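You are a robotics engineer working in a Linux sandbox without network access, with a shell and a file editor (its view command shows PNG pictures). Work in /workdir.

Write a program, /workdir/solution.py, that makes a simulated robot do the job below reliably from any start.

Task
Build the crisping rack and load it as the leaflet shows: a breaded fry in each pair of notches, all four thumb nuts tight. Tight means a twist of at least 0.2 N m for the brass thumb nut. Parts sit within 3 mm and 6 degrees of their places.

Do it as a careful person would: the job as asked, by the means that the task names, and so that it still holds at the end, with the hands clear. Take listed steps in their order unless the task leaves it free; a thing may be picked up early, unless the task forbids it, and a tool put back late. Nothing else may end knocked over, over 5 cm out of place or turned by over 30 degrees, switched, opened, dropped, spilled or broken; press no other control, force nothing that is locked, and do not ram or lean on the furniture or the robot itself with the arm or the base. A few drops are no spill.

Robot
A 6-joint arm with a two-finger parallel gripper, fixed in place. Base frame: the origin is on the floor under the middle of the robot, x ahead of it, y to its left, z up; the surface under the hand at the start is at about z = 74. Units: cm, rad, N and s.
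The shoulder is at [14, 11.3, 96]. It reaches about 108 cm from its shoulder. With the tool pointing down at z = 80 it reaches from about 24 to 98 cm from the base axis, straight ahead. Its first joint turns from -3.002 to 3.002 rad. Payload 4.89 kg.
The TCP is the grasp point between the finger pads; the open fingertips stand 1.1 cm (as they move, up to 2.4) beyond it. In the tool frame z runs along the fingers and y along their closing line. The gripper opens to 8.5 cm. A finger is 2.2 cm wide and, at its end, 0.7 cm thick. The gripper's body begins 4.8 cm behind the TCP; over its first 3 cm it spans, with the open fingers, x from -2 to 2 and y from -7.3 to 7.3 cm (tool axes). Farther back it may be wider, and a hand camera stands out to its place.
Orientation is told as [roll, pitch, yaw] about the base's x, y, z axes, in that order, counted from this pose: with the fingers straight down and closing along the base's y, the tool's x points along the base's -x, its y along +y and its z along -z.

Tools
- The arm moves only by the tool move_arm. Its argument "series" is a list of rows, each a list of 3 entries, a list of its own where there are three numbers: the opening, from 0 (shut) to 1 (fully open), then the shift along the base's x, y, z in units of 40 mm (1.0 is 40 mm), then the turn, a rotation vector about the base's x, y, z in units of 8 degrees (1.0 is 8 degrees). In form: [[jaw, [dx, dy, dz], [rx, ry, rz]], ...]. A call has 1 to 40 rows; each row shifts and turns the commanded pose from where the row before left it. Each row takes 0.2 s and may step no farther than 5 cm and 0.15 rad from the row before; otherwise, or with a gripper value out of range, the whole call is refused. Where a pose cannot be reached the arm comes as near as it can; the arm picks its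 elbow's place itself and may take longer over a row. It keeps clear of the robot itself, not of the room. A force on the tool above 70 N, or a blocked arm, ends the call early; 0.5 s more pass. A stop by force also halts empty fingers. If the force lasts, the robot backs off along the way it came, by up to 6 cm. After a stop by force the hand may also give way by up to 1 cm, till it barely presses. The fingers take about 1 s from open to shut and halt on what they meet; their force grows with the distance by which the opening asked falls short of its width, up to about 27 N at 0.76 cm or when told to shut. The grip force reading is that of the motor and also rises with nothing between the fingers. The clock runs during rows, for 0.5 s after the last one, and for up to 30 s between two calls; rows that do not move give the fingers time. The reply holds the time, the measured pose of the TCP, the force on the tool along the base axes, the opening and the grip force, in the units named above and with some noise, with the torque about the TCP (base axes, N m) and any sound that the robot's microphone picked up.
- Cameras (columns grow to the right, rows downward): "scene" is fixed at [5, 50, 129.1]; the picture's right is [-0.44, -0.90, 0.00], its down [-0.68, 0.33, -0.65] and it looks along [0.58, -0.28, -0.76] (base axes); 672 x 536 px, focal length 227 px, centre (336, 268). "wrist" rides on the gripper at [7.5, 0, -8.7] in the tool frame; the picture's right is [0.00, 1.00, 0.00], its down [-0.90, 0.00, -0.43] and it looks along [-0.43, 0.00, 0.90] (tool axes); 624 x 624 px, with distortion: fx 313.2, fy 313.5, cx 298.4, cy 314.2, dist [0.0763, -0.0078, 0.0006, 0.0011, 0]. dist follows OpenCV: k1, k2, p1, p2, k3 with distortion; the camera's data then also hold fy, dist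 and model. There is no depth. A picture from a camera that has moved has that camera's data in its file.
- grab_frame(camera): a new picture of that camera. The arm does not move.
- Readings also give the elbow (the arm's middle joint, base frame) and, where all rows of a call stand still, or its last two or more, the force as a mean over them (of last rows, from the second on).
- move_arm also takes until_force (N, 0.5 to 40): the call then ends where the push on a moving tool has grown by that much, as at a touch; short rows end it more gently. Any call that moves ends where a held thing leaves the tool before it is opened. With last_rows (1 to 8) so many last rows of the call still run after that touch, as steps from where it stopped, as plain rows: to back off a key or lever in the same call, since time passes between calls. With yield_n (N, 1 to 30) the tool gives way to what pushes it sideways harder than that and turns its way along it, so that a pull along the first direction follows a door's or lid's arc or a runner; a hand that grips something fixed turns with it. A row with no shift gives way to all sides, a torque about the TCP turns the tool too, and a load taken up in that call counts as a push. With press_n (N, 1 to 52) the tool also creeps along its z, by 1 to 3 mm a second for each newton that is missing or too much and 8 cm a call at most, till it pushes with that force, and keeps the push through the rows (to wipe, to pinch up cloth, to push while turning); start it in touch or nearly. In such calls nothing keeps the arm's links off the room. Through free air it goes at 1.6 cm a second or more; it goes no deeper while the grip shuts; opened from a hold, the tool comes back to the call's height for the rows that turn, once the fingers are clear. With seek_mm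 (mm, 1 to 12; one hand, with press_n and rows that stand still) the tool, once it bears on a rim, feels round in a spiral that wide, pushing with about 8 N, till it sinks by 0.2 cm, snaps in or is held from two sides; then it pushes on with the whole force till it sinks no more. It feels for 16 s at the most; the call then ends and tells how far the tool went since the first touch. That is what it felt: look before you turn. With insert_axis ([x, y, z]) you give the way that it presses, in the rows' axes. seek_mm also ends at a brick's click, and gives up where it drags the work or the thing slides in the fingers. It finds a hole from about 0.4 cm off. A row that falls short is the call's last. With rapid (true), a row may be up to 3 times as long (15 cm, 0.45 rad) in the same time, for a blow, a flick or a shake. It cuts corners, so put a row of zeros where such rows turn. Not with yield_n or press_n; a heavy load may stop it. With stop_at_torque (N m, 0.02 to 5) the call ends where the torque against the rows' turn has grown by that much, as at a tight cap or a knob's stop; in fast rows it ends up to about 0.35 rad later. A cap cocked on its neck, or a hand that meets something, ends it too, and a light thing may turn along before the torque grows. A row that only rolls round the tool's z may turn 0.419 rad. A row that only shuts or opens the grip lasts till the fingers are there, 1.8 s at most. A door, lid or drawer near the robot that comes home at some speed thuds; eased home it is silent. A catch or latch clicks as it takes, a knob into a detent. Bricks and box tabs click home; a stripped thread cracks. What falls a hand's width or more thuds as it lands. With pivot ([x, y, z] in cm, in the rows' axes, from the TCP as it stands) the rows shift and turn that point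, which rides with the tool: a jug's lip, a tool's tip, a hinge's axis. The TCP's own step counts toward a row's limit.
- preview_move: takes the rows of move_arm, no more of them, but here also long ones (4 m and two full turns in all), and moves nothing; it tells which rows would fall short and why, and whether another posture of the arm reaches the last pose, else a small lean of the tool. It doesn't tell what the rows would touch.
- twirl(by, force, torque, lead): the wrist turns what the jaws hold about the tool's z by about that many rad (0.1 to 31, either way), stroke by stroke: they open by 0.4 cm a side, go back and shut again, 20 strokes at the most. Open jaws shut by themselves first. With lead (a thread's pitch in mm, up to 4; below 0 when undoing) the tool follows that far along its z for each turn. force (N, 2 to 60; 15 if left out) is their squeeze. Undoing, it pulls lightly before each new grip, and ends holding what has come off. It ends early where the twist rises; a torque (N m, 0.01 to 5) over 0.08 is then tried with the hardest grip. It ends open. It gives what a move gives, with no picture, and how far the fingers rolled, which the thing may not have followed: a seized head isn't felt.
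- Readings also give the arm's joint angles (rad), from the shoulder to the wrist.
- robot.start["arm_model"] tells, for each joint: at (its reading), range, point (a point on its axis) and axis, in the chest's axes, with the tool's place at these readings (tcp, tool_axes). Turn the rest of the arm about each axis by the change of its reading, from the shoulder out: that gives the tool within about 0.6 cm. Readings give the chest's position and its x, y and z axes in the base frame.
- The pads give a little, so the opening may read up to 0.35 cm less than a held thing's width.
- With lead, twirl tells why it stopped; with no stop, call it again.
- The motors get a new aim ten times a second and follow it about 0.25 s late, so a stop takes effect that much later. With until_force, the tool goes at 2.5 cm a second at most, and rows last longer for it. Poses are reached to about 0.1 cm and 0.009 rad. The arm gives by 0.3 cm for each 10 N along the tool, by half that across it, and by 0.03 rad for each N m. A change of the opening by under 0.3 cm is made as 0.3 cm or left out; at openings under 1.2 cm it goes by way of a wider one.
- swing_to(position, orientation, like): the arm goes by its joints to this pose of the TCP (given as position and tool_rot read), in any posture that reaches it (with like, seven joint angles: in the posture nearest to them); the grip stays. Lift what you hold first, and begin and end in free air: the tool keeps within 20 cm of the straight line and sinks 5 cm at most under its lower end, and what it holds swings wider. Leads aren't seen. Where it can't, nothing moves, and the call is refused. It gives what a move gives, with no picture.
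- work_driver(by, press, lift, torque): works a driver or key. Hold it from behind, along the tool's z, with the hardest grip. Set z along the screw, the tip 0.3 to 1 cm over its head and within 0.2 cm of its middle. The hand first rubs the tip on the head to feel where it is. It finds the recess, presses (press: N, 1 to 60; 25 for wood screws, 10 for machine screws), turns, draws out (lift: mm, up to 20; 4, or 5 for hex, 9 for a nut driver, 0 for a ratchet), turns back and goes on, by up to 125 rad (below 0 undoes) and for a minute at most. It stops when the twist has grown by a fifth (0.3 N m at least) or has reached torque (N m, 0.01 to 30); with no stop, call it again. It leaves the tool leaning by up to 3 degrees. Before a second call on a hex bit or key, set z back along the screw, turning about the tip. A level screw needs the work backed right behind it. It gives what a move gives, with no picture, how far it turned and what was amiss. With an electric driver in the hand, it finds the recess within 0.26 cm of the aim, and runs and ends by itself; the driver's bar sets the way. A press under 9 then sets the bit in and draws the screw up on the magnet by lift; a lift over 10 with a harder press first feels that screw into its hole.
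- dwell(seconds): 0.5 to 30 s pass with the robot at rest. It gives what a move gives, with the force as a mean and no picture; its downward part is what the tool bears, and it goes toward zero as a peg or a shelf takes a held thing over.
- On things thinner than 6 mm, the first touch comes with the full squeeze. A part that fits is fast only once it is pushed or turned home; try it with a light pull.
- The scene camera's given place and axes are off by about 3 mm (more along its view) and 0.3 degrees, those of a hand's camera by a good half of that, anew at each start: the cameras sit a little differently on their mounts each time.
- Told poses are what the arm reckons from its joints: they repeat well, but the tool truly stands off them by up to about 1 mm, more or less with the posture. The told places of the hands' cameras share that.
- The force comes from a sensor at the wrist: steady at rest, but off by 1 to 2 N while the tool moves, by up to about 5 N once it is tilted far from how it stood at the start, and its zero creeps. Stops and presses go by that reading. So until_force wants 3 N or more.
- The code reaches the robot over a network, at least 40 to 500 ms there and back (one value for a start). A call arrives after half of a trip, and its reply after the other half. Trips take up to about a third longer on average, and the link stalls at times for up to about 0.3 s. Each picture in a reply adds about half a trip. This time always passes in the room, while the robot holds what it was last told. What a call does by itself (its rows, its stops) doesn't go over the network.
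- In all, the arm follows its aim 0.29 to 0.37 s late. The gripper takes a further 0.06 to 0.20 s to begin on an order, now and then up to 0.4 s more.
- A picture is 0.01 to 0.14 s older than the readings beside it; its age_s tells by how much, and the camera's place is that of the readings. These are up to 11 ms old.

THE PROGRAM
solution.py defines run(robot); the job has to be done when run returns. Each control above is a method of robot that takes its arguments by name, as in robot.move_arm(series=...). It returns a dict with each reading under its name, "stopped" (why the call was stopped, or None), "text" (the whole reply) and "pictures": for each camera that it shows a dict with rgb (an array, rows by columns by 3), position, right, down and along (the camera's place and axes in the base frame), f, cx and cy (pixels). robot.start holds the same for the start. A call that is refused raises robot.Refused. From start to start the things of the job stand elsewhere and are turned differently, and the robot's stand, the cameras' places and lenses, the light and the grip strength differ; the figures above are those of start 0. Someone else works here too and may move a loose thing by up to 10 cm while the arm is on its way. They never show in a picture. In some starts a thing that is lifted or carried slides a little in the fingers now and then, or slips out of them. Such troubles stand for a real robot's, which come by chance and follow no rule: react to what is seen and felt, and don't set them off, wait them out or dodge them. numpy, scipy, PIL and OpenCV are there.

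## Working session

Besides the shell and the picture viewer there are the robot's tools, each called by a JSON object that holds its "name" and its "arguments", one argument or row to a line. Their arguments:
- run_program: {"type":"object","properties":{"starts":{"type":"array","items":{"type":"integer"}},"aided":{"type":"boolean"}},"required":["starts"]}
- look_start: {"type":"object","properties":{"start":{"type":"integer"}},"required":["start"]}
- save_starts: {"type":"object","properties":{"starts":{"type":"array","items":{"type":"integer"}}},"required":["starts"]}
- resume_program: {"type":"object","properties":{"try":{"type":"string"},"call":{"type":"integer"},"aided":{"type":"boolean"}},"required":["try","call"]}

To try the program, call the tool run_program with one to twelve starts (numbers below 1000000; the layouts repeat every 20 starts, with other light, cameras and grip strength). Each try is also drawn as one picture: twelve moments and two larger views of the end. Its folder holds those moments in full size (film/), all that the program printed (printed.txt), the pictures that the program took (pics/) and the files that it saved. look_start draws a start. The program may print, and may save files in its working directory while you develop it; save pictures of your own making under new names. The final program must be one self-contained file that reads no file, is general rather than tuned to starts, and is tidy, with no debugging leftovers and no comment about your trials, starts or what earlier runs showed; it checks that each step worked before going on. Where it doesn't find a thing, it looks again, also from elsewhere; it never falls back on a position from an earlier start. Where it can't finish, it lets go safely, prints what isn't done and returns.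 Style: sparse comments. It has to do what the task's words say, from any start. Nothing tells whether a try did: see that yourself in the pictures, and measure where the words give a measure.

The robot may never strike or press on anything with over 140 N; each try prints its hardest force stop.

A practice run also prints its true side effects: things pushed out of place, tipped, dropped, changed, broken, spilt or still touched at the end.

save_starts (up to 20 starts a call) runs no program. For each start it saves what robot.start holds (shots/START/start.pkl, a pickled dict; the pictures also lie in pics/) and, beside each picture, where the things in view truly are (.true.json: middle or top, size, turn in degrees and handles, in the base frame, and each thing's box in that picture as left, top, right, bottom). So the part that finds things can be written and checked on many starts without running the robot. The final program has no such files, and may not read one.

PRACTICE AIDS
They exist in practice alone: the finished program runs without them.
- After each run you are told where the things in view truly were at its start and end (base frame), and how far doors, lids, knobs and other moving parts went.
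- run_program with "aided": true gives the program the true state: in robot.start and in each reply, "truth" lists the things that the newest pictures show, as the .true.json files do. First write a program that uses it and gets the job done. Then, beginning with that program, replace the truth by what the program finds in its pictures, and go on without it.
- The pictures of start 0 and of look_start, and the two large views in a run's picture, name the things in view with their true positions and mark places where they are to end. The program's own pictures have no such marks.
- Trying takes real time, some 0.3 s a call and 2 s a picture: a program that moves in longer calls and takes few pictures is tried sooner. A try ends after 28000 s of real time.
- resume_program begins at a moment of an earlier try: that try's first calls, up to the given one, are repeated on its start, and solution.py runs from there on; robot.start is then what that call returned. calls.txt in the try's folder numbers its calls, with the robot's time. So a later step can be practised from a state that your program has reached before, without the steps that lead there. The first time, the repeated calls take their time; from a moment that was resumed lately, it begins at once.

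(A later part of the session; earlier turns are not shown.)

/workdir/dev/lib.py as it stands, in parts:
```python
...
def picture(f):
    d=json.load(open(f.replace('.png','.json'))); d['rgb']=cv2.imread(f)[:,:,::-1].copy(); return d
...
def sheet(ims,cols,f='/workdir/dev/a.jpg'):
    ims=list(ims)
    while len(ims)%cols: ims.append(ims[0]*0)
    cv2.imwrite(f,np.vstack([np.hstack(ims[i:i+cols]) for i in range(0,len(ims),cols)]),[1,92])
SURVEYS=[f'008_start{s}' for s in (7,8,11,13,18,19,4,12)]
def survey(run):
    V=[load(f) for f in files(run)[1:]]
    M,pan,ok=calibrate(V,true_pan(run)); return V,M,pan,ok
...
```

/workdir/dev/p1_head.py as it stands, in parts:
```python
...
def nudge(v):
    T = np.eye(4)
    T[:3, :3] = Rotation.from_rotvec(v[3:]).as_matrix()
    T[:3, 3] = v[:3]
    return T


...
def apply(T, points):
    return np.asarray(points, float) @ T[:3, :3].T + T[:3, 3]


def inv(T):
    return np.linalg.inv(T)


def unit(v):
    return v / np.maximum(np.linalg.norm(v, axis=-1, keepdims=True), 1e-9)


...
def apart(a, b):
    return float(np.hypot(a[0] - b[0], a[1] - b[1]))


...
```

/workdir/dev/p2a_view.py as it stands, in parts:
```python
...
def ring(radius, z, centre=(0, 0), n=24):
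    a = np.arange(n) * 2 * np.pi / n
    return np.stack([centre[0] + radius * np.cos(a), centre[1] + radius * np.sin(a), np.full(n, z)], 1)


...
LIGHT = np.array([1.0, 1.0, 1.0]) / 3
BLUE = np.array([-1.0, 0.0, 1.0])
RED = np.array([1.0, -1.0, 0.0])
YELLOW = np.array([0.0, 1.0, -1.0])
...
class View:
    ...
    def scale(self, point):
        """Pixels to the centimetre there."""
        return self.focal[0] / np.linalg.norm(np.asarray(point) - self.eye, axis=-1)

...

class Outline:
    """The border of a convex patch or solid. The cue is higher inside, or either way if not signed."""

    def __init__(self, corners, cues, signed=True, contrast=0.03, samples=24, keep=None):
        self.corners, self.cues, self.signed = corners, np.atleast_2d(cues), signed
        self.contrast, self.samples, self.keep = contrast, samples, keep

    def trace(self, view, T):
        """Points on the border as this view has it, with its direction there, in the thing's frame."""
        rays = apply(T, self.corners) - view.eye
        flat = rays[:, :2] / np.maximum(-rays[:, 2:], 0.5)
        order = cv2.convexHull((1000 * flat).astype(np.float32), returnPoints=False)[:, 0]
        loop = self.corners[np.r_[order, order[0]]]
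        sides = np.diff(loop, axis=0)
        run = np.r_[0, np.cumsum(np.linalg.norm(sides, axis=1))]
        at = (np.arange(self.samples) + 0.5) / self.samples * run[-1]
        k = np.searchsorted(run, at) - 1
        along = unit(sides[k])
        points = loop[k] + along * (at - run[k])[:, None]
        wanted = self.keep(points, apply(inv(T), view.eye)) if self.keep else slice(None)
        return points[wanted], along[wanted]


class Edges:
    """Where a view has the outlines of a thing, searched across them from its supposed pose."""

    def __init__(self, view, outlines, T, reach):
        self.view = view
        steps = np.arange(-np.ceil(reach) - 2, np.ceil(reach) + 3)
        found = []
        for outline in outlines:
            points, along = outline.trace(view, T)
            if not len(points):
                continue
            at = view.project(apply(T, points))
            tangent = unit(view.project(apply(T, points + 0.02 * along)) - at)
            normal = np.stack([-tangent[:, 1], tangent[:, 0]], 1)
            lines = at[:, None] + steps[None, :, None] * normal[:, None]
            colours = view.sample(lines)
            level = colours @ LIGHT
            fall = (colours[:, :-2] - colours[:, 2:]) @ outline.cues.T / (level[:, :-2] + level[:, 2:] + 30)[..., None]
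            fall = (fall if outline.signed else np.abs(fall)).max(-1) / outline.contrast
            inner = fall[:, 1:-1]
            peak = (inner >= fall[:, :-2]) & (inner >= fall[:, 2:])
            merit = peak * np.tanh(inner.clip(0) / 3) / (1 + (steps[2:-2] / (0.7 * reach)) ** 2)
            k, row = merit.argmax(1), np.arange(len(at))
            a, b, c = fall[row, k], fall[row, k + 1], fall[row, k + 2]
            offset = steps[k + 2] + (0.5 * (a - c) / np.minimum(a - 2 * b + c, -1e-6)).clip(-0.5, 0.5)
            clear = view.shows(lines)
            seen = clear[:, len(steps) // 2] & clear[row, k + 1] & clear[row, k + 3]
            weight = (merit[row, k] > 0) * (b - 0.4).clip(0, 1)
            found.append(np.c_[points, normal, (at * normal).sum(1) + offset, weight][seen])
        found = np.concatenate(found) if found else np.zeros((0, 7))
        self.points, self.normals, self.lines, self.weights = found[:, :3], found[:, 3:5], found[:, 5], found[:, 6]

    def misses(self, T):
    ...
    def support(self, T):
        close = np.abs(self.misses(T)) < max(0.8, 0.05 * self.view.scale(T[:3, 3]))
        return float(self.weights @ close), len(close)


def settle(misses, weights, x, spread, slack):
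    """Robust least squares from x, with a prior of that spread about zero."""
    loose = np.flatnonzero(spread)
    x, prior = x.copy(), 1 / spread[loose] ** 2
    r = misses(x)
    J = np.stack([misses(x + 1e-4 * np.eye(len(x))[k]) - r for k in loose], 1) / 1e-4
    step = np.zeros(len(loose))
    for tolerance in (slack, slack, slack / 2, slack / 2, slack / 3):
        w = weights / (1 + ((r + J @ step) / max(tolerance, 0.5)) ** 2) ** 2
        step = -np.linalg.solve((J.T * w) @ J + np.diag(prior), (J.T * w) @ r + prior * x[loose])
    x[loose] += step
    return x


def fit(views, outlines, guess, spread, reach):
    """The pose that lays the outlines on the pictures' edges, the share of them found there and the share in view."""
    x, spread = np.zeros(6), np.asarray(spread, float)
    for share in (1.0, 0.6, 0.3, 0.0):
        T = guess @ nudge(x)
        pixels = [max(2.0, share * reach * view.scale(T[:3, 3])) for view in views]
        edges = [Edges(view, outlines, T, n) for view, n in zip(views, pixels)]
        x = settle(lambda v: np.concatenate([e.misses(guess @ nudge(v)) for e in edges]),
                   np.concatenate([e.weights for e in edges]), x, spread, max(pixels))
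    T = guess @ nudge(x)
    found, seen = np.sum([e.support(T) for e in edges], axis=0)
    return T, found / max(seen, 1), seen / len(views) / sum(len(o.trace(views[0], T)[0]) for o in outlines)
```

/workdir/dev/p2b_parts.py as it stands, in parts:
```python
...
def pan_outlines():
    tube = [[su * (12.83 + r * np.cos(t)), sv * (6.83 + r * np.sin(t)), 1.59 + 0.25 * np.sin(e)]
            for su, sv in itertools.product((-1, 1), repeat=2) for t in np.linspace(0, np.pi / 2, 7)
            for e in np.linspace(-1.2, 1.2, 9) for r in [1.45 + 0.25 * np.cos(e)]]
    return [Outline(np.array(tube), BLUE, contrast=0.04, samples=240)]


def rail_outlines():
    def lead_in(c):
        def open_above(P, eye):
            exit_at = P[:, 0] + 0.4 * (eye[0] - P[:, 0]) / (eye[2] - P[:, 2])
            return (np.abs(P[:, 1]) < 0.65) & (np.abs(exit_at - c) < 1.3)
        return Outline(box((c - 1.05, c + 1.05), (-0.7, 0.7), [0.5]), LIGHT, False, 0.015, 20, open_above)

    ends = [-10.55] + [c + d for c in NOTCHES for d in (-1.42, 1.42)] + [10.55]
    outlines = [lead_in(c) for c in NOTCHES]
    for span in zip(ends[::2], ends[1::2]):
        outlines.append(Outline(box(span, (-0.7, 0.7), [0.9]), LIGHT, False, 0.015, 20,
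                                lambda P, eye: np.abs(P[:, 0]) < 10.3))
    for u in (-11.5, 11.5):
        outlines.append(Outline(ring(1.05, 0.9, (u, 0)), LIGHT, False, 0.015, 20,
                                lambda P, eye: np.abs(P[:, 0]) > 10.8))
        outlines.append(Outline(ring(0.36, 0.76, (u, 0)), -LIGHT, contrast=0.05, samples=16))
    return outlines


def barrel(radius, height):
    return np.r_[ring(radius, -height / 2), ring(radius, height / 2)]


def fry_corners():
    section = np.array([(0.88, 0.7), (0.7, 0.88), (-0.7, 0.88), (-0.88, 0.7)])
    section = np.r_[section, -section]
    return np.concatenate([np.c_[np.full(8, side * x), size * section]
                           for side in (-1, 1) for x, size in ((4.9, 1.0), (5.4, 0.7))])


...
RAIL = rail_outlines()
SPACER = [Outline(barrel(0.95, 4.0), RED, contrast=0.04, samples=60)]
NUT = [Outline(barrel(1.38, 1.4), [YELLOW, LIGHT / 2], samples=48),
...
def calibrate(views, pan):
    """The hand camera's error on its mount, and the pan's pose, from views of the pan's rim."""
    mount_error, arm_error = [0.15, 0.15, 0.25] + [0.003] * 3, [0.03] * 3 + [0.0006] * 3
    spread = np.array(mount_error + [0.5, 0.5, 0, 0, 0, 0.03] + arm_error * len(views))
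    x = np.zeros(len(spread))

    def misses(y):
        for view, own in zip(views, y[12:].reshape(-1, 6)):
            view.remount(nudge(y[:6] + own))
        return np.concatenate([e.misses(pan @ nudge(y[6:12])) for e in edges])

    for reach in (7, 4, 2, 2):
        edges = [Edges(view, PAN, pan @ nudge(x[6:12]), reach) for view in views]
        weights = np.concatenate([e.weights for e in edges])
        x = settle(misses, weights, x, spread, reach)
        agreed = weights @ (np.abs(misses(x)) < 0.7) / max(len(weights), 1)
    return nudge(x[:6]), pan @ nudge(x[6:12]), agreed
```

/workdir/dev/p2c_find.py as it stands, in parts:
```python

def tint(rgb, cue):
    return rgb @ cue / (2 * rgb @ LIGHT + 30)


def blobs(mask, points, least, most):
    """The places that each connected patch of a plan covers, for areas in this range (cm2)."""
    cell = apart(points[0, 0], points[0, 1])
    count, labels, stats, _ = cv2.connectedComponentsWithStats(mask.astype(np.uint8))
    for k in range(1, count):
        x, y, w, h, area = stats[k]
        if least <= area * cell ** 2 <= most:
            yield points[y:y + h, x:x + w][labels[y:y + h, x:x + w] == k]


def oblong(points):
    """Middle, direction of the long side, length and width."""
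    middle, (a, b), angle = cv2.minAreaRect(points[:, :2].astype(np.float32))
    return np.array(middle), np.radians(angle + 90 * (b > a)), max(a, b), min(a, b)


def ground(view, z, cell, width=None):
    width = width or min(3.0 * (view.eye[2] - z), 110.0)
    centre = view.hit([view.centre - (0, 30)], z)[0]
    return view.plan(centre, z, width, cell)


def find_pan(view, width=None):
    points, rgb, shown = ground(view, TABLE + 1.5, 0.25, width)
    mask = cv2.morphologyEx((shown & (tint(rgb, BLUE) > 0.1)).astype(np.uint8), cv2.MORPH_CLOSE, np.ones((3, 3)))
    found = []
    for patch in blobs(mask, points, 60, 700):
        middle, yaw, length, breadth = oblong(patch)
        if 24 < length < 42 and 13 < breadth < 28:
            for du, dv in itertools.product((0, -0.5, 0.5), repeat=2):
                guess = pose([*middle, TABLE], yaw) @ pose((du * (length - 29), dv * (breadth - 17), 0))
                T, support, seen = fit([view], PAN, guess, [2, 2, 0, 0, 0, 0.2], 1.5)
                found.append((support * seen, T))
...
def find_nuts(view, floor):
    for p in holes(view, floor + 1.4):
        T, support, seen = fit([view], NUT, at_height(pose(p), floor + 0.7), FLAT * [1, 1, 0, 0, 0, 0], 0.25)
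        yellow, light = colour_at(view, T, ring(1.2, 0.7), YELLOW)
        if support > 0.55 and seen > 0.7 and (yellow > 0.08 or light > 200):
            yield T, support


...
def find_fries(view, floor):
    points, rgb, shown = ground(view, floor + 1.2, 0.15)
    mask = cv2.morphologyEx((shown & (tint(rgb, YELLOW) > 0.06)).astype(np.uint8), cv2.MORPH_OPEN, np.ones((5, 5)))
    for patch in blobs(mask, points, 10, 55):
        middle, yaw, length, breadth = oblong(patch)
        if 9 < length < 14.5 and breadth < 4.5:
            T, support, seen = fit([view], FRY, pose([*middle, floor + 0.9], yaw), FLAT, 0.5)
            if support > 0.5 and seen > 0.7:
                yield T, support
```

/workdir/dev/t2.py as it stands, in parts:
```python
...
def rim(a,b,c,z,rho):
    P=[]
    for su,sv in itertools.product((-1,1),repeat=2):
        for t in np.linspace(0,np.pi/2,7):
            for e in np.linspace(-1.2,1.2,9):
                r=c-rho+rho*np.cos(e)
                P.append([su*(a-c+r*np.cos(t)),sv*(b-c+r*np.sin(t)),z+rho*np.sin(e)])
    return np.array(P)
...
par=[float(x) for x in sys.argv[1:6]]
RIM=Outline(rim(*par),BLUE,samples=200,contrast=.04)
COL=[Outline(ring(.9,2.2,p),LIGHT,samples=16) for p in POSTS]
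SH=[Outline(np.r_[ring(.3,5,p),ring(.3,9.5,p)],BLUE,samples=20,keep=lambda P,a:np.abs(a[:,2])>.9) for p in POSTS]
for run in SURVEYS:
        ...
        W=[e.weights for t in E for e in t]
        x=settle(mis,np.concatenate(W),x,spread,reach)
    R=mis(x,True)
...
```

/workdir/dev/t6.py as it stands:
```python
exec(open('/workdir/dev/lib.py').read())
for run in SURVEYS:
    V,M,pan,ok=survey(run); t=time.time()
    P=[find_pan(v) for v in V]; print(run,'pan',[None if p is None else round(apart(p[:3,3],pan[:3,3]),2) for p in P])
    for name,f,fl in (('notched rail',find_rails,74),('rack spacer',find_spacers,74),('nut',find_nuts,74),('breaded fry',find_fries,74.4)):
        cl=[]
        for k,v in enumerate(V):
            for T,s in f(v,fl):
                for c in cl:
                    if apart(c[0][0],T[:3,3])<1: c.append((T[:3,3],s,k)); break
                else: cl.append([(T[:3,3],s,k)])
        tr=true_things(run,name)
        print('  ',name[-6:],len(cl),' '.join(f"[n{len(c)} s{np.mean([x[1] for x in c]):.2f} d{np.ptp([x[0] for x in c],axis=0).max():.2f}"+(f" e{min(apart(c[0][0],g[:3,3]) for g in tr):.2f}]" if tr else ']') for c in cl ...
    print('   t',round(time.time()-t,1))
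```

View /workdir/dev/a.jpg

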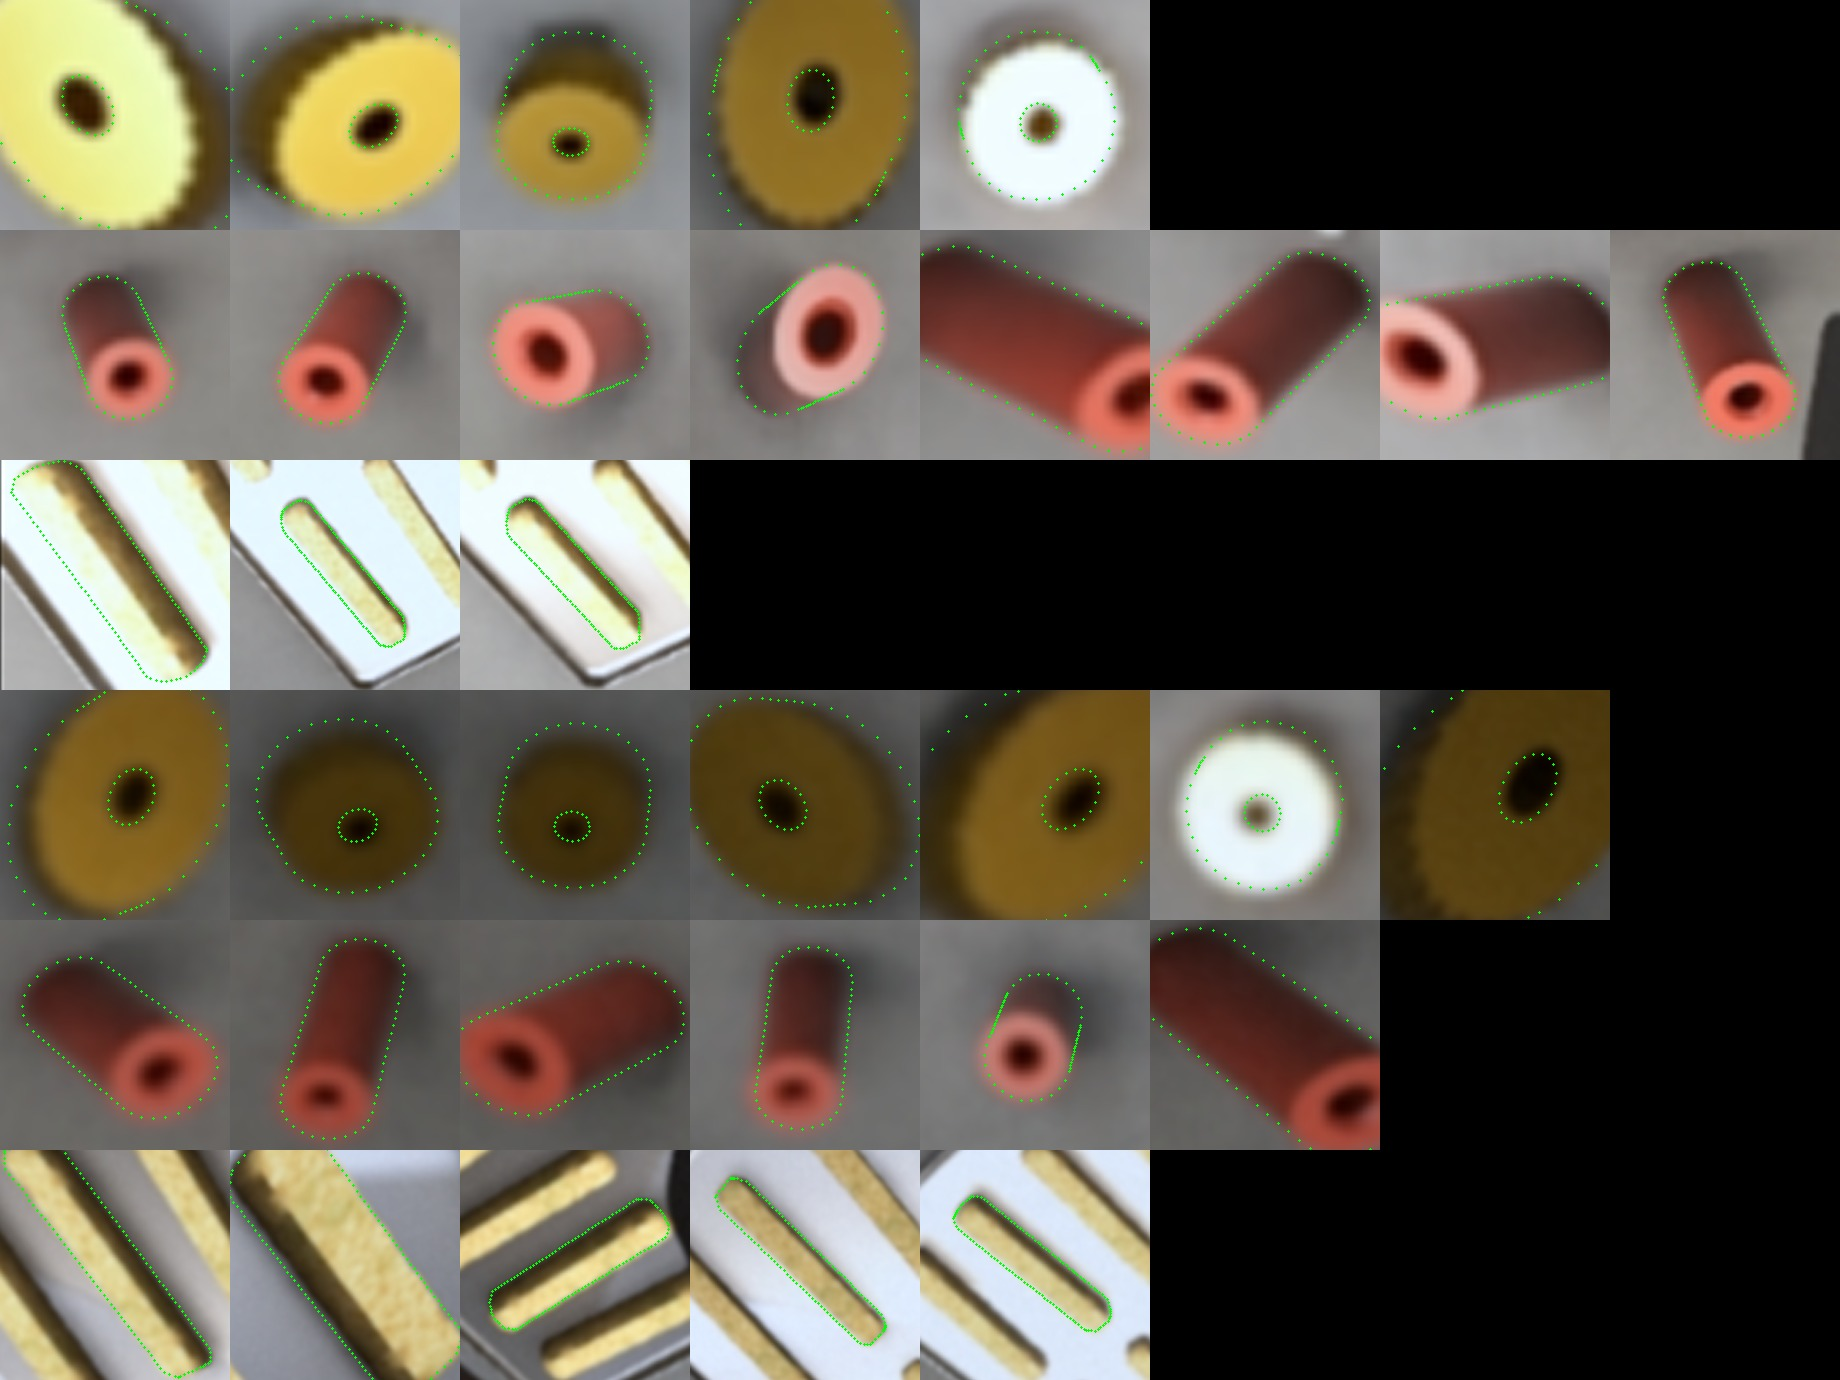

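```bash
cd /workdir; python3 - <<'E'
s=open('dev/p2a_view.py').read()
a=s.index("class Outline:"); b=s.index("class Edges:")
s=s[:a]+'''def tint(rgb, cue):
    return rgb @ cue / (2 * rgb @ LIGHT + 30)


def fall(*cues):
    """An edge test: one of these cues is higher inside."""
    return lambda inner, outer: np.max([(inner - outer) @ c for c in cues], 0) / ((inner + outer) @ LIGHT + 30)


def fade(cue):
    """An edge test that shade doesn't fool: the tint is stronger inside."""
    return lambda inner, outer: tint(inner, cue) - tint(outer, cue)


class Outline:
    """The border of a convex patch or solid, with the test and the least contrast that mark it in a picture."""

    def __init__(self, corners, test, contrast, samples, keep=None):
        self.corners, self.test, self.contrast, self.samples, self.keep = corners, test, contrast, samples, keep

    def trace(self, view, T):
        """Points on the border as this view has it, with its direction there, in the thing's frame."""
        rays = apply(T, self.corners) - view.eye
        flat = rays[:, :2] / np.maximum(-rays[:, 2:], 0.5)
        order = cv2.convexHull((1000 * flat).astype(np.float32), returnPoints=False)[:, 0]
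        order = np.r_[order, order[0]]
        run = np.r_[0, np.cumsum(np.linalg.norm(np.diff(flat[order], axis=0), axis=1))]
        at = np.interp((np.arange(self.samples) + 0.5) / self.samples * run[-1], run, np.arange(len(run)))
        k = np.minimum(at.astype(int), len(order) - 2)
        sides = np.diff(self.corners[order], axis=0)[k]
        points = self.corners[order[k]] + sides * (at - k)[:, None]
        wanted = self.keep(points, apply(inv(T), view.eye)) if self.keep else slice(None)
        return points[wanted], unit(sides)[wanted]


'''+s[b:]
a=s.index("            level = colours @ LIGHT"); b=s.index("            merit = peak")
s=s[:a]+'''            slope = outline.test(colours[:, :-2], colours[:, 2:]) / outline.contrast
            inner = slope[:, 1:-1]
            peak = (inner >= slope[:, :-2]) & (inner >= slope[:, 2:])
'''+s[b:]
s=s.replace("a, b, c = fall[row, k], fall[row, k + 1], fall[row, k + 2]","a, b, c = slope[row, k], slope[row, k + 1], slope[row, k + 2]")
open('dev/p2a_view.py','w').write(s)
s=open('dev/p2c_find.py').read()
s=s.replace('''def tint(rgb, cue):
    return rgb @ cue / (2 * rgb @ LIGHT + 30)


''','')
open('dev/p2c_find.py','w').write(s)
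s=open('dev/p2b_parts.py').read()
s=s.replace("Outline(np.array(tube), BLUE, contrast=0.04, samples=240)","Outline(np.array(tube), fall(BLUE), 0.04, 240)")
s=s.replace("LIGHT, False, 0.015","fall(LIGHT, -LIGHT), 0.015").replace("-LIGHT, contrast=0.05, samples=16","fall(-LIGHT), 0.05, 16")
a=s.index("SPACER = "); b=s.index("FLAT =")
s=s[:a]+'''SPACER = [Outline(barrel(0.93, 4.0), fade(RED), 0.03, 48),
          Outline(ring(0.95, 2.0), fall(RED, LIGHT), 0.03, 32),
          Outline(ring(0.43, 1.93), fall(-LIGHT), 0.04, 16)]
NUT = [Outline(ring(1.38, 0.7), fall(YELLOW, LIGHT), 0.03, 48),
       Outline(ring(0.31, 0.7), fall(-LIGHT), 0.05, 24)]
FRY = [Outline(fry_corners(), fade(YELLOW), 0.025, 120)]
'''+s[b:]
open('dev/p2b_parts.py','w').write(s)
E
python3 dev/t6.py | grep -v rail; cat > dev/t8.py <<'E'
exec(open('/workdir/dev/lib.py').read())
from collections import defaultdict
R=defaultdict(list)
for run in SURVEYS:
    V,M,pan,ok=survey(run)
    for name,f,O,fl in (('nut',find_nuts,NUT,74),('spacer',find_spacers,SPACER,74),('fry',find_fries,FRY,74.4)):
        cl=[]
        for v in V:
            for T,s in f(v,fl):
                if all(apart(T[:3,3],c[:3,3])>1 for c in cl): cl.append(T)
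        for T in cl:
            T2,s,n=fit(V,O,T,[.3,.3,.3,0,0,.05*(O is FRY)],.2)
            R[name,'z'].append(T2[2,3]-T[2,3])
            for v in V:
                if v.scale(T[:3,3])<8: continue
                for k,o in enumerate(O):
                    e=Edges(v,[o],T2,3)
                    if not len(e.points): continue
                    m=e.misses(T2); P=e.points
                    for part,sel in ((('end',np.abs(P[:,0])>5.2),('side',np.abs(P[:,0])<4.8)) if O is FRY else (('all',P[:,0]<99),)):
                        R[name,k,part]+=list(-m[sel&(e.weights>.9)]/v.scale(T[:3,3]))
for k,v in R.items(): print(k,len(v),np.percentile(v,[25,50,75]))
E
python3 dev/t8.py
```

```text
008_start7 pan [0.0, 0.0, 0.0, 0.0, None, 0.06, 0.01, None, 0.0]
   spacer 4 [n8 s0.78 d0.11 e0.16] [n5 s0.77 d0.10 e0.09] [n3 s0.81 d0.10 e0.14] [n2 s0.81 d0.03 e0.18]
   nut 10 [n5 s0.98 d0.14] [n7 s0.97 d0.22] [n8 s0.97 d0.21] [n6 s0.96 d0.17] [n1 s0.60 d0.00] [n1 s0.61 d0.00] [n1 s0.65 d0.00] [n1 s0.62 d0.00] [n1 s0.62 d0.00] [n1 s0.59 d0.00]
   ed fry 8 [n2 s0.56 d0.08 e0.09] [n3 s0.66 d0.25 e5.28] [n3 s0.80 d0.17 e0.12] [n2 s0.61 d0.15 e0.11] [n2 s0.65 d0.10 e0.18] [n2 s0.82 d0.14 e0.08] [n1 s0.56 d0.00 e0.08] [n2 s0.63 d0.20 e0.10]
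   t 4.5
008_start8 pan [0.0, 0.0, 0.0, 0.0, None, None, None, None, 0.01]
   spacer 4 [n6 s0.76 d0.15 e0.05] [n1 s0.82 d0.00 e0.08] [n3 s0.82 d0.10 e0.03] [n2 s0.79 d0.09 e0.10]
   nut 4 [n5 s0.88 d0.21] [n6 s0.91 d0.21] [n8 s0.93 d0.32] [n5 s0.85 d0.27]
   ed fry 9 [n3 s0.61 d0.58 e0.82] [n5 s0.66 d0.17 e0.14] [n3 s0.63 d0.33 e5.39] [n3 s0.61 d0.31 e0.19] [n3 s0.60 d0.27 e0.23] [n4 s0.59 d0.29 e0.16] [n3 s0.57 d0.28 e0.16] [n1 s0.56 d0.00 e39.77] [n2 s0.54 d0.12 e0.20]
   t 3.7
008_start11 pan [0.0, 0.0, 0.0, 0.0, 0.0, 0.01, 0.0, None, 0.0]
   spacer 4 [n5 s0.68 d0.09 e0.09] [n3 s0.65 d0.17 e0.09] [n4 s0.63 d0.10 e0.14] [n2 s0.70 d0.05 e0.07]
   nut 5 [n6 s0.75 d0.11] [n7 s0.80 d0.13] [n5 s0.71 d0.08] [n3 s0.89 d0.25] [n1 s0.61 d0.00]
   ed fry 9 [n3 s0.54 d0.24 e0.14] [n4 s0.67 d0.51 e0.19] [n5 s0.62 d0.29 e0.23] [n1 s0.54 d0.00 e5.17] [n4 s0.78 d0.22 e0.12] [n4 s0.53 d0.16 e0.11] [n2 s0.52 d0.06 e0.10] [n3 s0.62 d0.20 e0.09] [n1 s0.77 d0.00 e1.10]
   t 3.5
008_start13 pan [0.0, 0.0, 0.0, 0.0, None, 0.04, 0.01, None, 0.0]
   spacer 4 [n8 s0.71 d0.14 e0.09] [n5 s0.71 d0.12 e0.04] [n2 s0.85 d0.18 e0.27] [n3 s0.80 d0.06 e33.39]
   nut 5 [n7 s0.84 d0.22] [n6 s0.81 d0.21] [n8 s0.93 d0.17] [n5 s0.81 d0.22] [n1 s0.62 d0.00]
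   ed fry 8 [n4 s0.75 d0.48 e0.22] [n5 s0.72 d0.48 e0.37] [n3 s0.61 d0.24 e0.30] [n4 s0.81 d0.23 e0.36] [n3 s0.59 d0.24 e0.27] [n3 s0.59 d0.25 e0.23] [n3 s0.62 d0.19 e0.30] [n2 s0.55 d0.04 e0.16]
   t 3.9
008_start18 pan [0.0, 0.0, 0.0, 0.0, 0.01, 0.11, 0.01, None, 0.0]
   spacer 4 [n7 s0.75 d0.15 e0.12] [n3 s0.73 d0.10 e0.07] [n3 s0.71 d0.09 e0.10] [n2 s0.77 d0.05 e0.14]
   nut 4 [n6 s0.80 d0.13] [n5 s0.87 d0.12] [n5 s0.94 d0.25] [n6 s0.78 d0.11]
   ed fry 8 [n3 s0.79 d0.21 e0.14] [n5 s0.76 d0.37 e0.24] [n3 s0.71 d0.35 e5.28] [n3 s0.63 d0.32 e0.11] [n3 s0.60 d0.24 e0.14] [n2 s0.60 d0.14 e0.12] [n2 s0.54 d0.18 e0.08] [n2 s0.68 d0.25 e0.16]
   t 3.7
008_start19 pan [0.0, 0.0, 0.0, 0.0, 0.0, 0.03, 0.0, None, 0.0]
   spacer 4 [n6 s0.72 d0.13 e0.03] [n4 s0.74 d0.07 e0.09] [n3 s0.79 d0.08 e0.12] [n1 s0.77 d0.00 e0.08]
   nut 6 [n5 s0.92 d0.22] [n7 s0.88 d0.20] [n6 s0.85 d0.14] [n6 s0.92 d0.16] [n1 s0.56 d0.00] [n1 s0.57 d0.00]
   ed fry 9 [n3 s0.63 d0.31 e5.45] [n4 s0.61 d0.86 e0.10] [n3 s0.72 d0.29 e0.18] [n3 s0.75 d0.26 e0.13] [n3 s0.68 d0.22 e0.18] [n3 s0.61 d0.85 e0.84] [n2 s0.68 d0.58 e0.80] [n1 s0.57 d0.00 e33.75] [n1 s0.55 d0.00 e0.08]
   t 4.2
008_start4 pan [0.0, 0.0, 0.0, 0.0, 0.0, 0.03, 0.01, None, 0.0]
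   spacer 4 [n6 s0.79 d0.17 e0.11] [n5 s0.77 d0.10 e0.16] [n1 s0.80 d0.00 e0.04] [n1 s0.80 d0.00 e0.12]
   nut 8 [n6 s0.94 d0.18] [n6 s0.93 d0.20] [n8 s0.96 d0.21] [n4 s0.58 d1.34] [n2 s1.00 d0.23] [n1 s0.61 d0.00] [n2 s0.63 d0.54] [n1 s0.59 d0.00]
   ed fry 7 [n3 s0.61 d0.31 e0.16] [n3 s0.68 d0.38 e0.08] [n3 s0.66 d0.20 e0.14] [n1 s0.53 d0.00 e0.08] [n1 s0.57 d0.00 e0.09] [n2 s0.59 d0.17 e0.09] [n2 s0.58 d0.20 e0.11]
   t 4.1
008_start12 pan [0.0, 0.0, 0.0, 0.0, 0.0, 0.03, 0.0, None, 0.0]
   spacer 4 [n8 s0.69 d0.10 e0.10] [n5 s0.69 d0.10 e0.13] [n5 s0.72 d0.10 e0.14] [n2 s0.77 d0.03 e0.16]
   nut 6 [n8 s0.82 d0.19] [n7 s0.82 d0.22] [n8 s0.89 d0.18] [n4 s0.84 d0.15] [n1 s0.60 d0.00] [n1 s0.60 d0.00]
   ed fry 8 [n3 s0.67 d0.17 e0.14] [n3 s0.60 d0.27 e5.32] [n5 s0.73 d0.35 e0.13] [n3 s0.54 d0.25 e0.13] [n3 s0.57 d0.19 e0.14] [n4 s0.62 d0.85 e0.09] [n1 s0.55 d0.00 e0.13] [n2 s0.63 d0.23 e0.09]
   t 4.0
('nut', 'z') 48 [0.096 0.162 0.209]
('nut', 0, 'all') 1324 [0.    0.022 0.05 ]
('nut', 1, 'all') 648 [-0.107 -0.067 -0.028]
('spacer', 'z') 32 [0.032 0.066 0.082]
('spacer', 0, 'all') 1098 [-0.087 -0.015  0.022]
('spacer', 1, 'all') 675 [-0.006  0.023  0.074]
('spacer', 2, 'all') 329 [-0.234 -0.153 -0.076]
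('fry', 'z') 66 [0.001 0.081 0.146]
('fry', 0, 'end') 199 [0.007 0.051 0.097]
('fry', 0, 'side') 576 [-0.075 -0.017  0.024]
```

```bash
cd /workdir; python3 - <<'E'
s=open('dev/p2a_view.py').read()
s=s.replace('''    return lambda inner, outer: np.max([(inner - outer) @ c for c in cues], 0) / ((inner + outer) @ LIGHT + 30)
''','''    def test(inner, outer):
        return np.max([(inner - outer) @ c for c in cues], 0) / ((inner + outer) @ LIGHT + 30).mean(1, keepdims=True)
    return test
''')
s=s.replace('''    def __init__(self, corners, test, contrast, samples, keep=None):
        self.corners, self.test, self.contrast, self.samples, self.keep = corners, test, contrast, samples, keep
''','''    def __init__(self, corners, test, contrast, samples, keep=None, rough=0.05):
        self.corners, self.test, self.contrast = corners, test, contrast
        self.samples, self.keep, self.rough = samples, keep, rough
''')
s=s.replace('''            found.append(np.c_[points, normal, (at * normal).sum(1) + offset, weight][seen])
        found = np.concatenate(found) if found else np.zeros((0, 7))
        self.points, self.normals, self.lines, self.weights = found[:, :3], found[:, 3:5], found[:, 5], found[:, 6]
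''','''            rough = np.full(len(at), max(0.9, outline.rough * view.scale(T[:3, 3])))
            found.append(np.c_[points, normal, (at * normal).sum(1) + offset, weight, rough][seen])
        found = np.concatenate(found) if found else np.zeros((0, 8))
        self.points, self.normals = found[:, :3], found[:, 3:5]
        self.lines, self.weights, self.rough = found[:, 5:].T
''')
s=s.replace('''        close = np.abs(self.misses(T)) < max(0.8, 0.05 * self.view.scale(T[:3, 3]))
        return float(self.weights @ close), len(close)
''','''        return float(self.weights @ (np.abs(self.misses(T)) < self.rough)), len(self.weights)
''')
s=s.replace('''def settle(misses, weights, x, spread, slack):
    """Robust least squares from x, with a prior of that spread about zero."""
''','''def settle(misses, edges, x, spread, slack):
    """Robust least squares from x, with a prior of that spread about zero."""
    weights, rough = np.concatenate([(e.weights, e.rough) for e in edges], axis=1)
''')
s=s.replace("max(tolerance, 0.5)","np.maximum(tolerance, rough)")
s=s.replace('''np.concatenate([e.misses(guess @ nudge(v)) for e in edges]),
                   np.concatenate([e.weights for e in edges]), x, spread, max(pixels))''','''np.concatenate([e.misses(guess @ nudge(v)) for e in edges]), edges, x, spread, max(pixels))''')
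s=s.replace("pixels = [max(2.0, share * reach * view.scale(T[:3, 3])) for view in views]","pixels = [max(2.0, max(share * reach, outlines[0].rough) * view.scale(T[:3, 3])) for view in views]")
open('dev/p2a_view.py','w').write(s)
s=open('dev/p2b_parts.py').read()
a=s.index("SPACER = "); b=s.index("FLAT =")
s=s[:a]+'''SPACER = [Outline(barrel(0.93, 4.0), fade(RED), 0.03, 40, rough=0.08),
          Outline(ring(0.95, 2.0), fall(RED, LIGHT), 0.025, 36),
          Outline(ring(0.38, 1.88), fall(-LIGHT), 0.04, 16, rough=0.08)]
NUT = [Outline(ring(1.38, 0.78), fall(YELLOW, LIGHT), 0.025, 48, rough=0.07),
       Outline(ring(0.31, 0.78), fall(-LIGHT), 0.04, 24)]
FRY = [Outline(fry_corners(), fade(YELLOW), 0.02, 60, lambda P, eye: np.abs(P[:, 0]) < 4.9, 0.13),
       Outline(fry_corners(), fade(YELLOW), 0.02, 300, lambda P, eye: np.abs(P[:, 0]) > 5.2, 0.13)]
'''+s[b:]
s=s.replace('''        weights = np.concatenate([e.weights for e in edges])
        x = settle(misses, weights, x, spread, reach)
        agreed = weights @ (np.abs(misses(x)) < 0.7) / max(len(weights), 1)
    return nudge(x[:6]), pan @ nudge(x[6:12]), agreed
''','''        x = settle(misses, edges, x, spread, reach)
    weights = np.concatenate([e.weights for e in edges])
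    return nudge(x[:6]), pan @ nudge(x[6:12]), weights @ (np.abs(misses(x)) < 0.9) / max(len(weights), 1)
''').replace("(5.4, 0.7)","(5.45, 0.7)")
open('dev/p2b_parts.py','w').write(s)
s=open('dev/p2c_find.py').read()
s=s.replace("floor + 1.4","floor + 1.56").replace("floor + 0.7","floor + 0.78").replace("ring(1.2, 0.7)","ring(1.2, 0.78)").replace("floor + 1.2, 0.15","floor + 0.95, 0.15")
open('dev/p2c_find.py','w').write(s)
s=open('dev/t2.py').read()
s=s.replace("RIM=Outline(rim(*par),BLUE,samples=200,contrast=.04)","RIM=Outline(rim(*par),fall(BLUE),.04,200)").replace("LIGHT,samples=16","fall(LIGHT),.03,16").replace("BLUE,samples=20,keep=lambda P,a:np.abs(a[:,2])>.9","fall(BLUE),.03,20,keep=lambda P,a:np.abs(P[:,2]-7.2)<2").replace("settle(mis,np.concatenate(W)","settle(mis,[e for t in E for e in t]")
open('dev/t2.py','w').write(s)
E
python3 dev/t2.py 14.53 8.53 1.7 1.59 .25 | cut -c1-200; python3 dev/t8.py; python3 dev/t6.py
```

```text
7 [ 0.089 -0.117 -0.34 ] [-0.071 -0.144  0.027] [0.083 0.05 ] 0.06 [-0.021 -0.018  0.017] [(-0.03, 0.1), (-0.09, 0.17), (0.54, 0.5)]
8 [-0.052  0.031 -0.026] [-0.02  -0.043  0.006] [ 0.063 -0.025] 0.3 [-0.013 -0.011 -0.007] [(-0.03, 0.18), (-0.17, 0.21), (0.49, 0.4)]
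11 [-0.075 -0.075 -0.176] [-0.311 -0.057 -0.096] [0.088 0.045] -0.29 [-0.024 -0.017  0.038] [(-0.03, 0.12), (-0.2, 0.2), (0.69, 0.5)]
13 [-0.169 -0.024 -0.376] [-0.237 -0.002  0.295] [ 0.018 -0.185] 0.3 [-0.032 -0.027  0.038] [(-0.04, 0.16), (-0.16, 0.17), (0.51, 0.46)]
18 [ 0.023  0.12  -0.13 ] [0.169 0.04  0.051] [-0.033  0.004] -0.01 [-0.013 -0.009 -0.004] [(-0.02, 0.15), (-0.18, 0.17), (0.55, 0.36)]
19 [-0.069 -0.176  0.085] [-0.203  0.143  0.068] [0.06  0.023] 0.25 [-0.023 -0.026  0.037] [(-0.03, 0.12), (-0.16, 0.18), (0.6, 0.31)]
4 [-0.01  -0.056  0.276] [ 0.008  0.216 -0.161] [-0.034 -0.065] -0.16 [-0.013 -0.008 -0.007] [(-0.03, 0.14), (-0.12, 0.16), (0.54, 0.42)]
12 [-0.217 -0.186  0.057] [-0.024  0.07  -0.018] [0.004 0.049] -0.02 [-0.008 -0.011  0.005] [(-0.03, 0.12), (-0.17, 0.18), (0.74, 0.39)]
('nut', 'z') 58 [-0.028  0.008  0.055]
('nut', 0, 'all') 1320 [-0.011  0.007  0.024]
('nut', 1, 'all') 648 [-0.034 -0.008  0.015]
('spacer', 'z') 32 [-0.025  0.005  0.025]
('spacer', 0, 'all') 914 [-0.087 -0.023  0.032]
('spacer', 1, 'all') 759 [0.001 0.015 0.03 ]
('spacer', 2, 'all') 329 [-0.064 -0.009  0.025]
('fry', 'z') 65 [0.029 0.072 0.119]
008_start7 pan [0.0, 0.0, 0.0, 0.0, None, 0.01, 0.0, None, 0.0]
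   d rail 4 [n3 s0.91 d0.09 e0.02] [n3 s0.92 d0.06 e0.06] [n2 s0.94 d0.06 e0.12] [n1 s0.92 d0.00 e0.09]
   spacer 4 [n8 s0.91 d0.07 e0.14] [n5 s0.91 d0.04 e0.08] [n3 s0.95 d0.05 e0.11] [n2 s0.94 d0.03 e0.15]
   nut 13 [n5 s1.00 d0.06] [n7 s1.00 d0.08] [n8 s1.00 d0.11] [n6 s0.97 d0.09] [n1 s0.64 d0.00] [n1 s0.58 d0.00] [n1 s0.62 d0.00] [n1 s0.61 d0.00] [n1 s0.59 d0.00] [n1 s0.68 d0.00] [n1 s0.61 d0.00] [n1 s0.60 d0.00] [n1 s0.63 d0.00]
   ed fry 8 [n3 s0.82 d0.18 e5.27] [n2 s0.84 d0.08 e0.09] [n3 s0.89 d0.14 e0.12] [n2 s0.77 d0.14 e0.12] [n2 s0.83 d0.10 e0.19] [n2 s0.88 d0.09 e0.10] [n1 s0.70 d0.00 e0.03] [n2 s0.78 d0.12 e0.09]
   t 4.7
008_start8 pan [0.0, 0.0, 0.0, 0.0, None, 0.36, None, None, 0.01]
   d rail 4 [n3 s0.94 d0.11 e0.09] [n3 s0.94 d0.18 e0.21] [n1 s0.98 d0.00 e0.02] [n1 s0.92 d0.00 e0.09]
   spacer 4 [n6 s0.93 d0.07 e0.04] [n1 s0.90 d0.00 e0.14] [n3 s0.95 d0.10 e0.08] [n2 s0.92 d0.05 e0.06]
   nut 5 [n5 s1.00 d0.10] [n6 s1.00 d0.06] [n8 s1.00 d0.07] [n1 s0.57 d0.00] [n5 s0.99 d0.12]
   ed fry 9 [n5 s0.82 d0.25 e0.11] [n3 s0.73 d0.19 e5.38] [n3 s0.72 d0.25 e0.19] [n3 s0.68 d0.20 e0.22] [n4 s0.74 d0.31 e0.15] [n3 s0.70 d0.09 e0.17] [n1 s0.61 d0.00 e39.81] [n2 s0.71 d0.05 e0.21] [n2 s0.74 d0.04 e0.09]
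   t 3.7
008_start11 pan [0.0, 0.0, 0.0, 0.0, 0.0, 0.0, 0.0, None, 0.0]
   d rail 4 [n3 s0.91 d0.07 e0.14] [n3 s0.93 d0.10 e0.14] [n1 s0.97 d0.00 e0.04] [n1 s0.91 d0.00 e0.09]
   spacer 4 [n6 s0.82 d0.04 e0.03] [n4 s0.81 d0.06 e0.03] [n4 s0.80 d0.07 e0.07] [n2 s0.89 d0.08 e0.01]
   nut 6 [n6 s0.99 d0.07] [n7 s0.94 d0.11] [n1 s0.57 d0.00] [n5 s0.93 d0.07] [n3 s0.96 d0.02] [n1 s0.61 d0.00]
   ed fry 8 [n3 s0.68 d0.20 e0.22] [n5 s0.75 d0.25 e0.21] [n5 s0.74 d0.15 e0.23] [n2 s0.63 d0.18 e5.48] [n6 s0.80 d0.14 e0.12] [n3 s0.63 d0.51 e0.29] [n2 s0.65 d0.32 e0.24] [n7 s0.67 d0.27 e0.18]
   t 3.7
008_start13 pan [0.0, 0.0, 0.0, 0.0, None, 0.0, 0.02, None, 0.0]
   d rail 7 [n1 s0.61 d0.00 e34.77] [n1 s0.50 d0.00 e2.07] [n1 s0.51 d0.00 e2.82] [n2 s0.93 d0.05 e0.12] [n2 s0.93 d0.02 e0.06] [n2 s0.93 d0.04 e0.08] [n2 s0.95 d0.08 e0.20]
   spacer 4 [n9 s0.85 d0.07 e0.13] [n5 s0.89 d0.03 e0.11] [n2 s0.92 d0.13 e0.23] [n3 s0.94 d0.07 e33.32]
   nut 5 [n7 s1.00 d0.10] [n6 s0.97 d0.06] [n8 s1.00 d0.09] [n5 s0.98 d0.07] [n1 s0.60 d0.00]
   ed fry 8 [n3 s0.80 d0.06 e0.21] [n4 s0.86 d0.40 e0.32] [n3 s0.72 d0.19 e0.30] [n5 s0.83 d0.22 e0.30] [n3 s0.73 d0.23 e0.27] [n3 s0.73 d0.22 e0.23] [n3 s0.75 d0.14 e0.28] [n2 s0.71 d0.09 e0.28]
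   t 4.0
008_start18 pan [0.0, 0.0, 0.0, 0.0, 0.01, 0.09, 0.0, None, 0.0]
   d rail 4 [n4 s0.92 d0.04 e0.06] [n3 s0.94 d0.06 e0.06] [n2 s0.93 d0.04 e0.09] [n1 s0.93 d0.00 e0.05]
   spacer 4 [n7 s0.92 d0.06 e0.09] [n3 s0.91 d0.05 e0.04] [n3 s0.87 d0.05 e0.07] [n4 s0.86 d0.07 e0.12]
   nut 5 [n6 s0.99 d0.08] [n5 s1.00 d0.07] [n5 s0.99 d0.07] [n6 s1.00 d0.08] [n1 s0.66 d0.00]
   ed fry 8 [n3 s0.88 d0.05 e0.16] [n4 s0.87 d0.29 e0.21] [n3 s0.81 d0.24 e5.30] [n3 s0.77 d0.25 e0.13] [n3 s0.72 d0.15 e0.15] [n3 s0.74 d0.24 e0.14] [n1 s0.69 d0.00 e0.27] [n2 s0.77 d0.01 e0.19]
   t 3.9
008_start19 pan [0.0, 0.0, 0.0, 0.0, 0.01, 0.01, 0.01, None, 0.0]
   d rail 4 [n3 s0.94 d0.07 e0.13] [n2 s0.94 d0.05 e0.04] [n2 s0.93 d0.05 e0.05] [n2 s0.92 d0.04 e0.10]
   spacer 4 [n6 s0.85 d0.05 e0.01] [n4 s0.92 d0.06 e0.07] [n3 s0.93 d0.05 e0.08] [n1 s0.92 d0.00 e0.08]
   nut 8 [n5 s1.00 d0.07] [n7 s1.00 d0.06] [n6 s0.97 d0.05] [n6 s1.00 d0.06] [n1 s0.57 d0.00] [n1 s0.62 d0.00] [n1 s0.58 d0.00] [n1 s0.66 d0.00]
   ed fry 8 [n3 s0.77 d0.18 e5.49] [n3 s0.81 d0.13 e0.18] [n3 s0.84 d0.14 e0.11] [n3 s0.86 d0.13 e0.16] [n3 s0.63 d0.79 e0.88] [n2 s0.70 d0.07 e0.32] [n2 s0.72 d0.21 e0.04] [n2 s0.72 d0.17 e0.11]
   t 4.1
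008_start4 pan [0.0, 0.0, 0.0, 0.0, 0.01, 0.02, 0.01, 0.01, 0.0]
   d rail 4 [n2 s0.92 d0.04 e0.06] [n1 s0.92 d0.00 e0.08] [n2 s0.93 d0.04 e0.04] [n1 s0.95 d0.00 e0.04]
   spacer 4 [n6 s0.94 d0.09 e0.10] [n5 s0.93 d0.06 e0.12] [n1 s0.92 d0.00 e0.01] [n1 s0.93 d0.00 e0.10]
   nut 10 [n6 s0.99 d0.06] [n6 s1.00 d0.09] [n8 s1.00 d0.06] [n1 s0.62 d0.00] [n2 s1.00 d0.03] [n1 s0.56 d0.00] [n1 s0.61 d0.00] [n2 s0.65 d0.51] [n1 s0.62 d0.00] [n1 s0.67 d0.00]
   ed fry 8 [n3 s0.81 d0.15 e0.08] [n3 s0.80 d0.12 e0.14] [n1 s0.69 d0.00 e0.07] [n1 s0.73 d0.00 e0.07] [n2 s0.76 d0.13 e0.06] [n2 s0.77 d0.15 e0.08] [n1 s0.73 d0.00 e5.36] [n2 s0.69 d0.17 e0.05]
   t 4.0
008_start12 pan [0.0, 0.0, 0.0, 0.0, 0.0, 0.02, 0.0, 0.01, 0.0]
   d rail 4 [n5 s0.92 d0.08 e0.06] [n3 s0.94 d0.06 e0.01] [n1 s0.88 d0.00 e0.02] [n2 s0.93 d0.05 e0.05]
   spacer 4 [n8 s0.88 d0.04 e0.06] [n5 s0.86 d0.05 e0.08] [n5 s0.90 d0.04 e0.07] [n2 s0.93 d0.05 e0.09]
   nut 6 [n8 s0.99 d0.09] [n7 s0.99 d0.11] [n8 s1.00 d0.09] [n4 s1.00 d0.08] [n1 s0.57 d0.00] [n1 s0.58 d0.00]
   ed fry 8 [n3 s0.85 d0.12 e0.15] [n3 s0.75 d0.14 e5.35] [n5 s0.88 d0.30 e0.12] [n3 s0.72 d0.18 e0.14] [n3 s0.73 d0.15 e0.15] [n3 s0.71 d0.13 e0.13] [n1 s0.66 d0.00 e0.10] [n2 s0.76 d0.08 e0.23]
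   t 4.0Traceback (most recent call last):
  File "/workdir/dev/t8.py", line 22, in <module>
    for k,v in R.items(): print(k,len(v),np.percentile(v,[25,50,75]))
                                         ~~~~~~~~~~~~~^^^^^^^^^^^^^^
    return _quantile_unchecked(
        a, q, axis, out, overwrite_input, method, keepdims, weights)
    return _ureduce(a,
                    func=_quantile_ureduce_func,
    ...<5 lines>...
                    overwrite_input=overwrite_input,
                    method=method)
    r = func(a, **kwargs)
    result = _quantile(arr,
                       quantiles=q,
    ...<2 lines>...
                       out=out,
                       weights=wgt)
    slices_having_nans = np.isnan(arr[-1, ...])
                                  ~~~^^^^^^^^^
IndexError: index -1 is out of bounds for axis 0 with size 0
```

```bash
cd /workdir; sed -i 's/12.83 + r/12.81 + r/; s/6.83 + r/6.81 + r/; s/1.59 + 0.25/1.6 + 0.25/' dev/p2b_parts.py; cat > dev/t9.py <<'E'
exec(open('/workdir/dev/lib.py').read())
def cloud(views):
    sift=cv2.SIFT_create(1500,contrastThreshold=0.025); feats=[]
    for v in views:
        k,d=sift.detectAndCompute((v.rgb@LIGHT).clip(0,255).astype(np.uint8),v.free)
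        if len(k)>2: feats.append((v.eye,v.rays([p.pt for p in k]),d))
    out=[np.zeros((0,3))]
    for (a,ra,da),(b,rb,db) in itertools.combinations(feats,2):
        pairs=[(m.queryIdx,m.trainIdx) for m,n in cv2.BFMatcher().knnMatch(da,db,2) if m.distance<.8*n.distance]
        if not pairs: continue
        i,j=np.array(pairs).T; u,w=ra[i],rb[j]; n=np.cross(u,w); nn=(n*n).sum(1)+1e-9
        s,t=(np.cross(b-a,w)*n).sum(1)/nn,(np.cross(b-a,u)*n).sum(1)/nn
        good=(nn>.02)&(s>8)&(t>8)&(s<120)&(np.abs(n@(b-a))/np.sqrt(nn)<.003*s)
        out.append((a+u*s[:,None])[good])
    return np.concatenate(out)
ims=[]
for run in SURVEYS:
    V,M,pan,ok=survey(run); t=time.time(); P=cloud(V); 
    Q=apply(inv(pan),P); print(run,len(P),(Q[:,2]>3).sum(),time.time()-t)
    im=np.full((480,480,3),255,np.uint8); px=lambda q:(int(240+q[0]*4),int(300-q[1]*4))
    cv2.rectangle(im,px((-14.5,-8.5)),px((14.5,8.5)),(255,0,0)); cv2.circle(im,px(apply(inv(pan),[6,0,0])),8,(0,0,0))
    for q in Q[np.argsort(Q[:,2])]:
        if q[2]>-2: cv2.circle(im,px(q),1,(200,200,200) if q[2]<2.5 else tuple(int(c) for c in cv2.applyColorMap(np.uint8([[min(255,q[2]*8)]]),cv2.COLORMAP_JET)[0,0]),-1)
    cv2.putText(im,run[4:],(5,15),0,.5,(0,0,0)); ims.append(im)
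    pickle.dump(P,open(f'/tmp/cloud_{run}.pkl','wb'))
sheet(ims,4)
E
python3 dev/t9.py
```

```text
008_start7 711 478 0.6042165756225586
008_start8 821 561 0.5739994049072266
008_start11 395 245 0.5166327953338623
008_start13 828 604 0.5973358154296875
008_start18 713 512 0.5717792510986328
008_start19 1205 948 0.6320745944976807
008_start4 1002 738 0.6333296298980713
008_start12 768 478 0.5591263771057129
```

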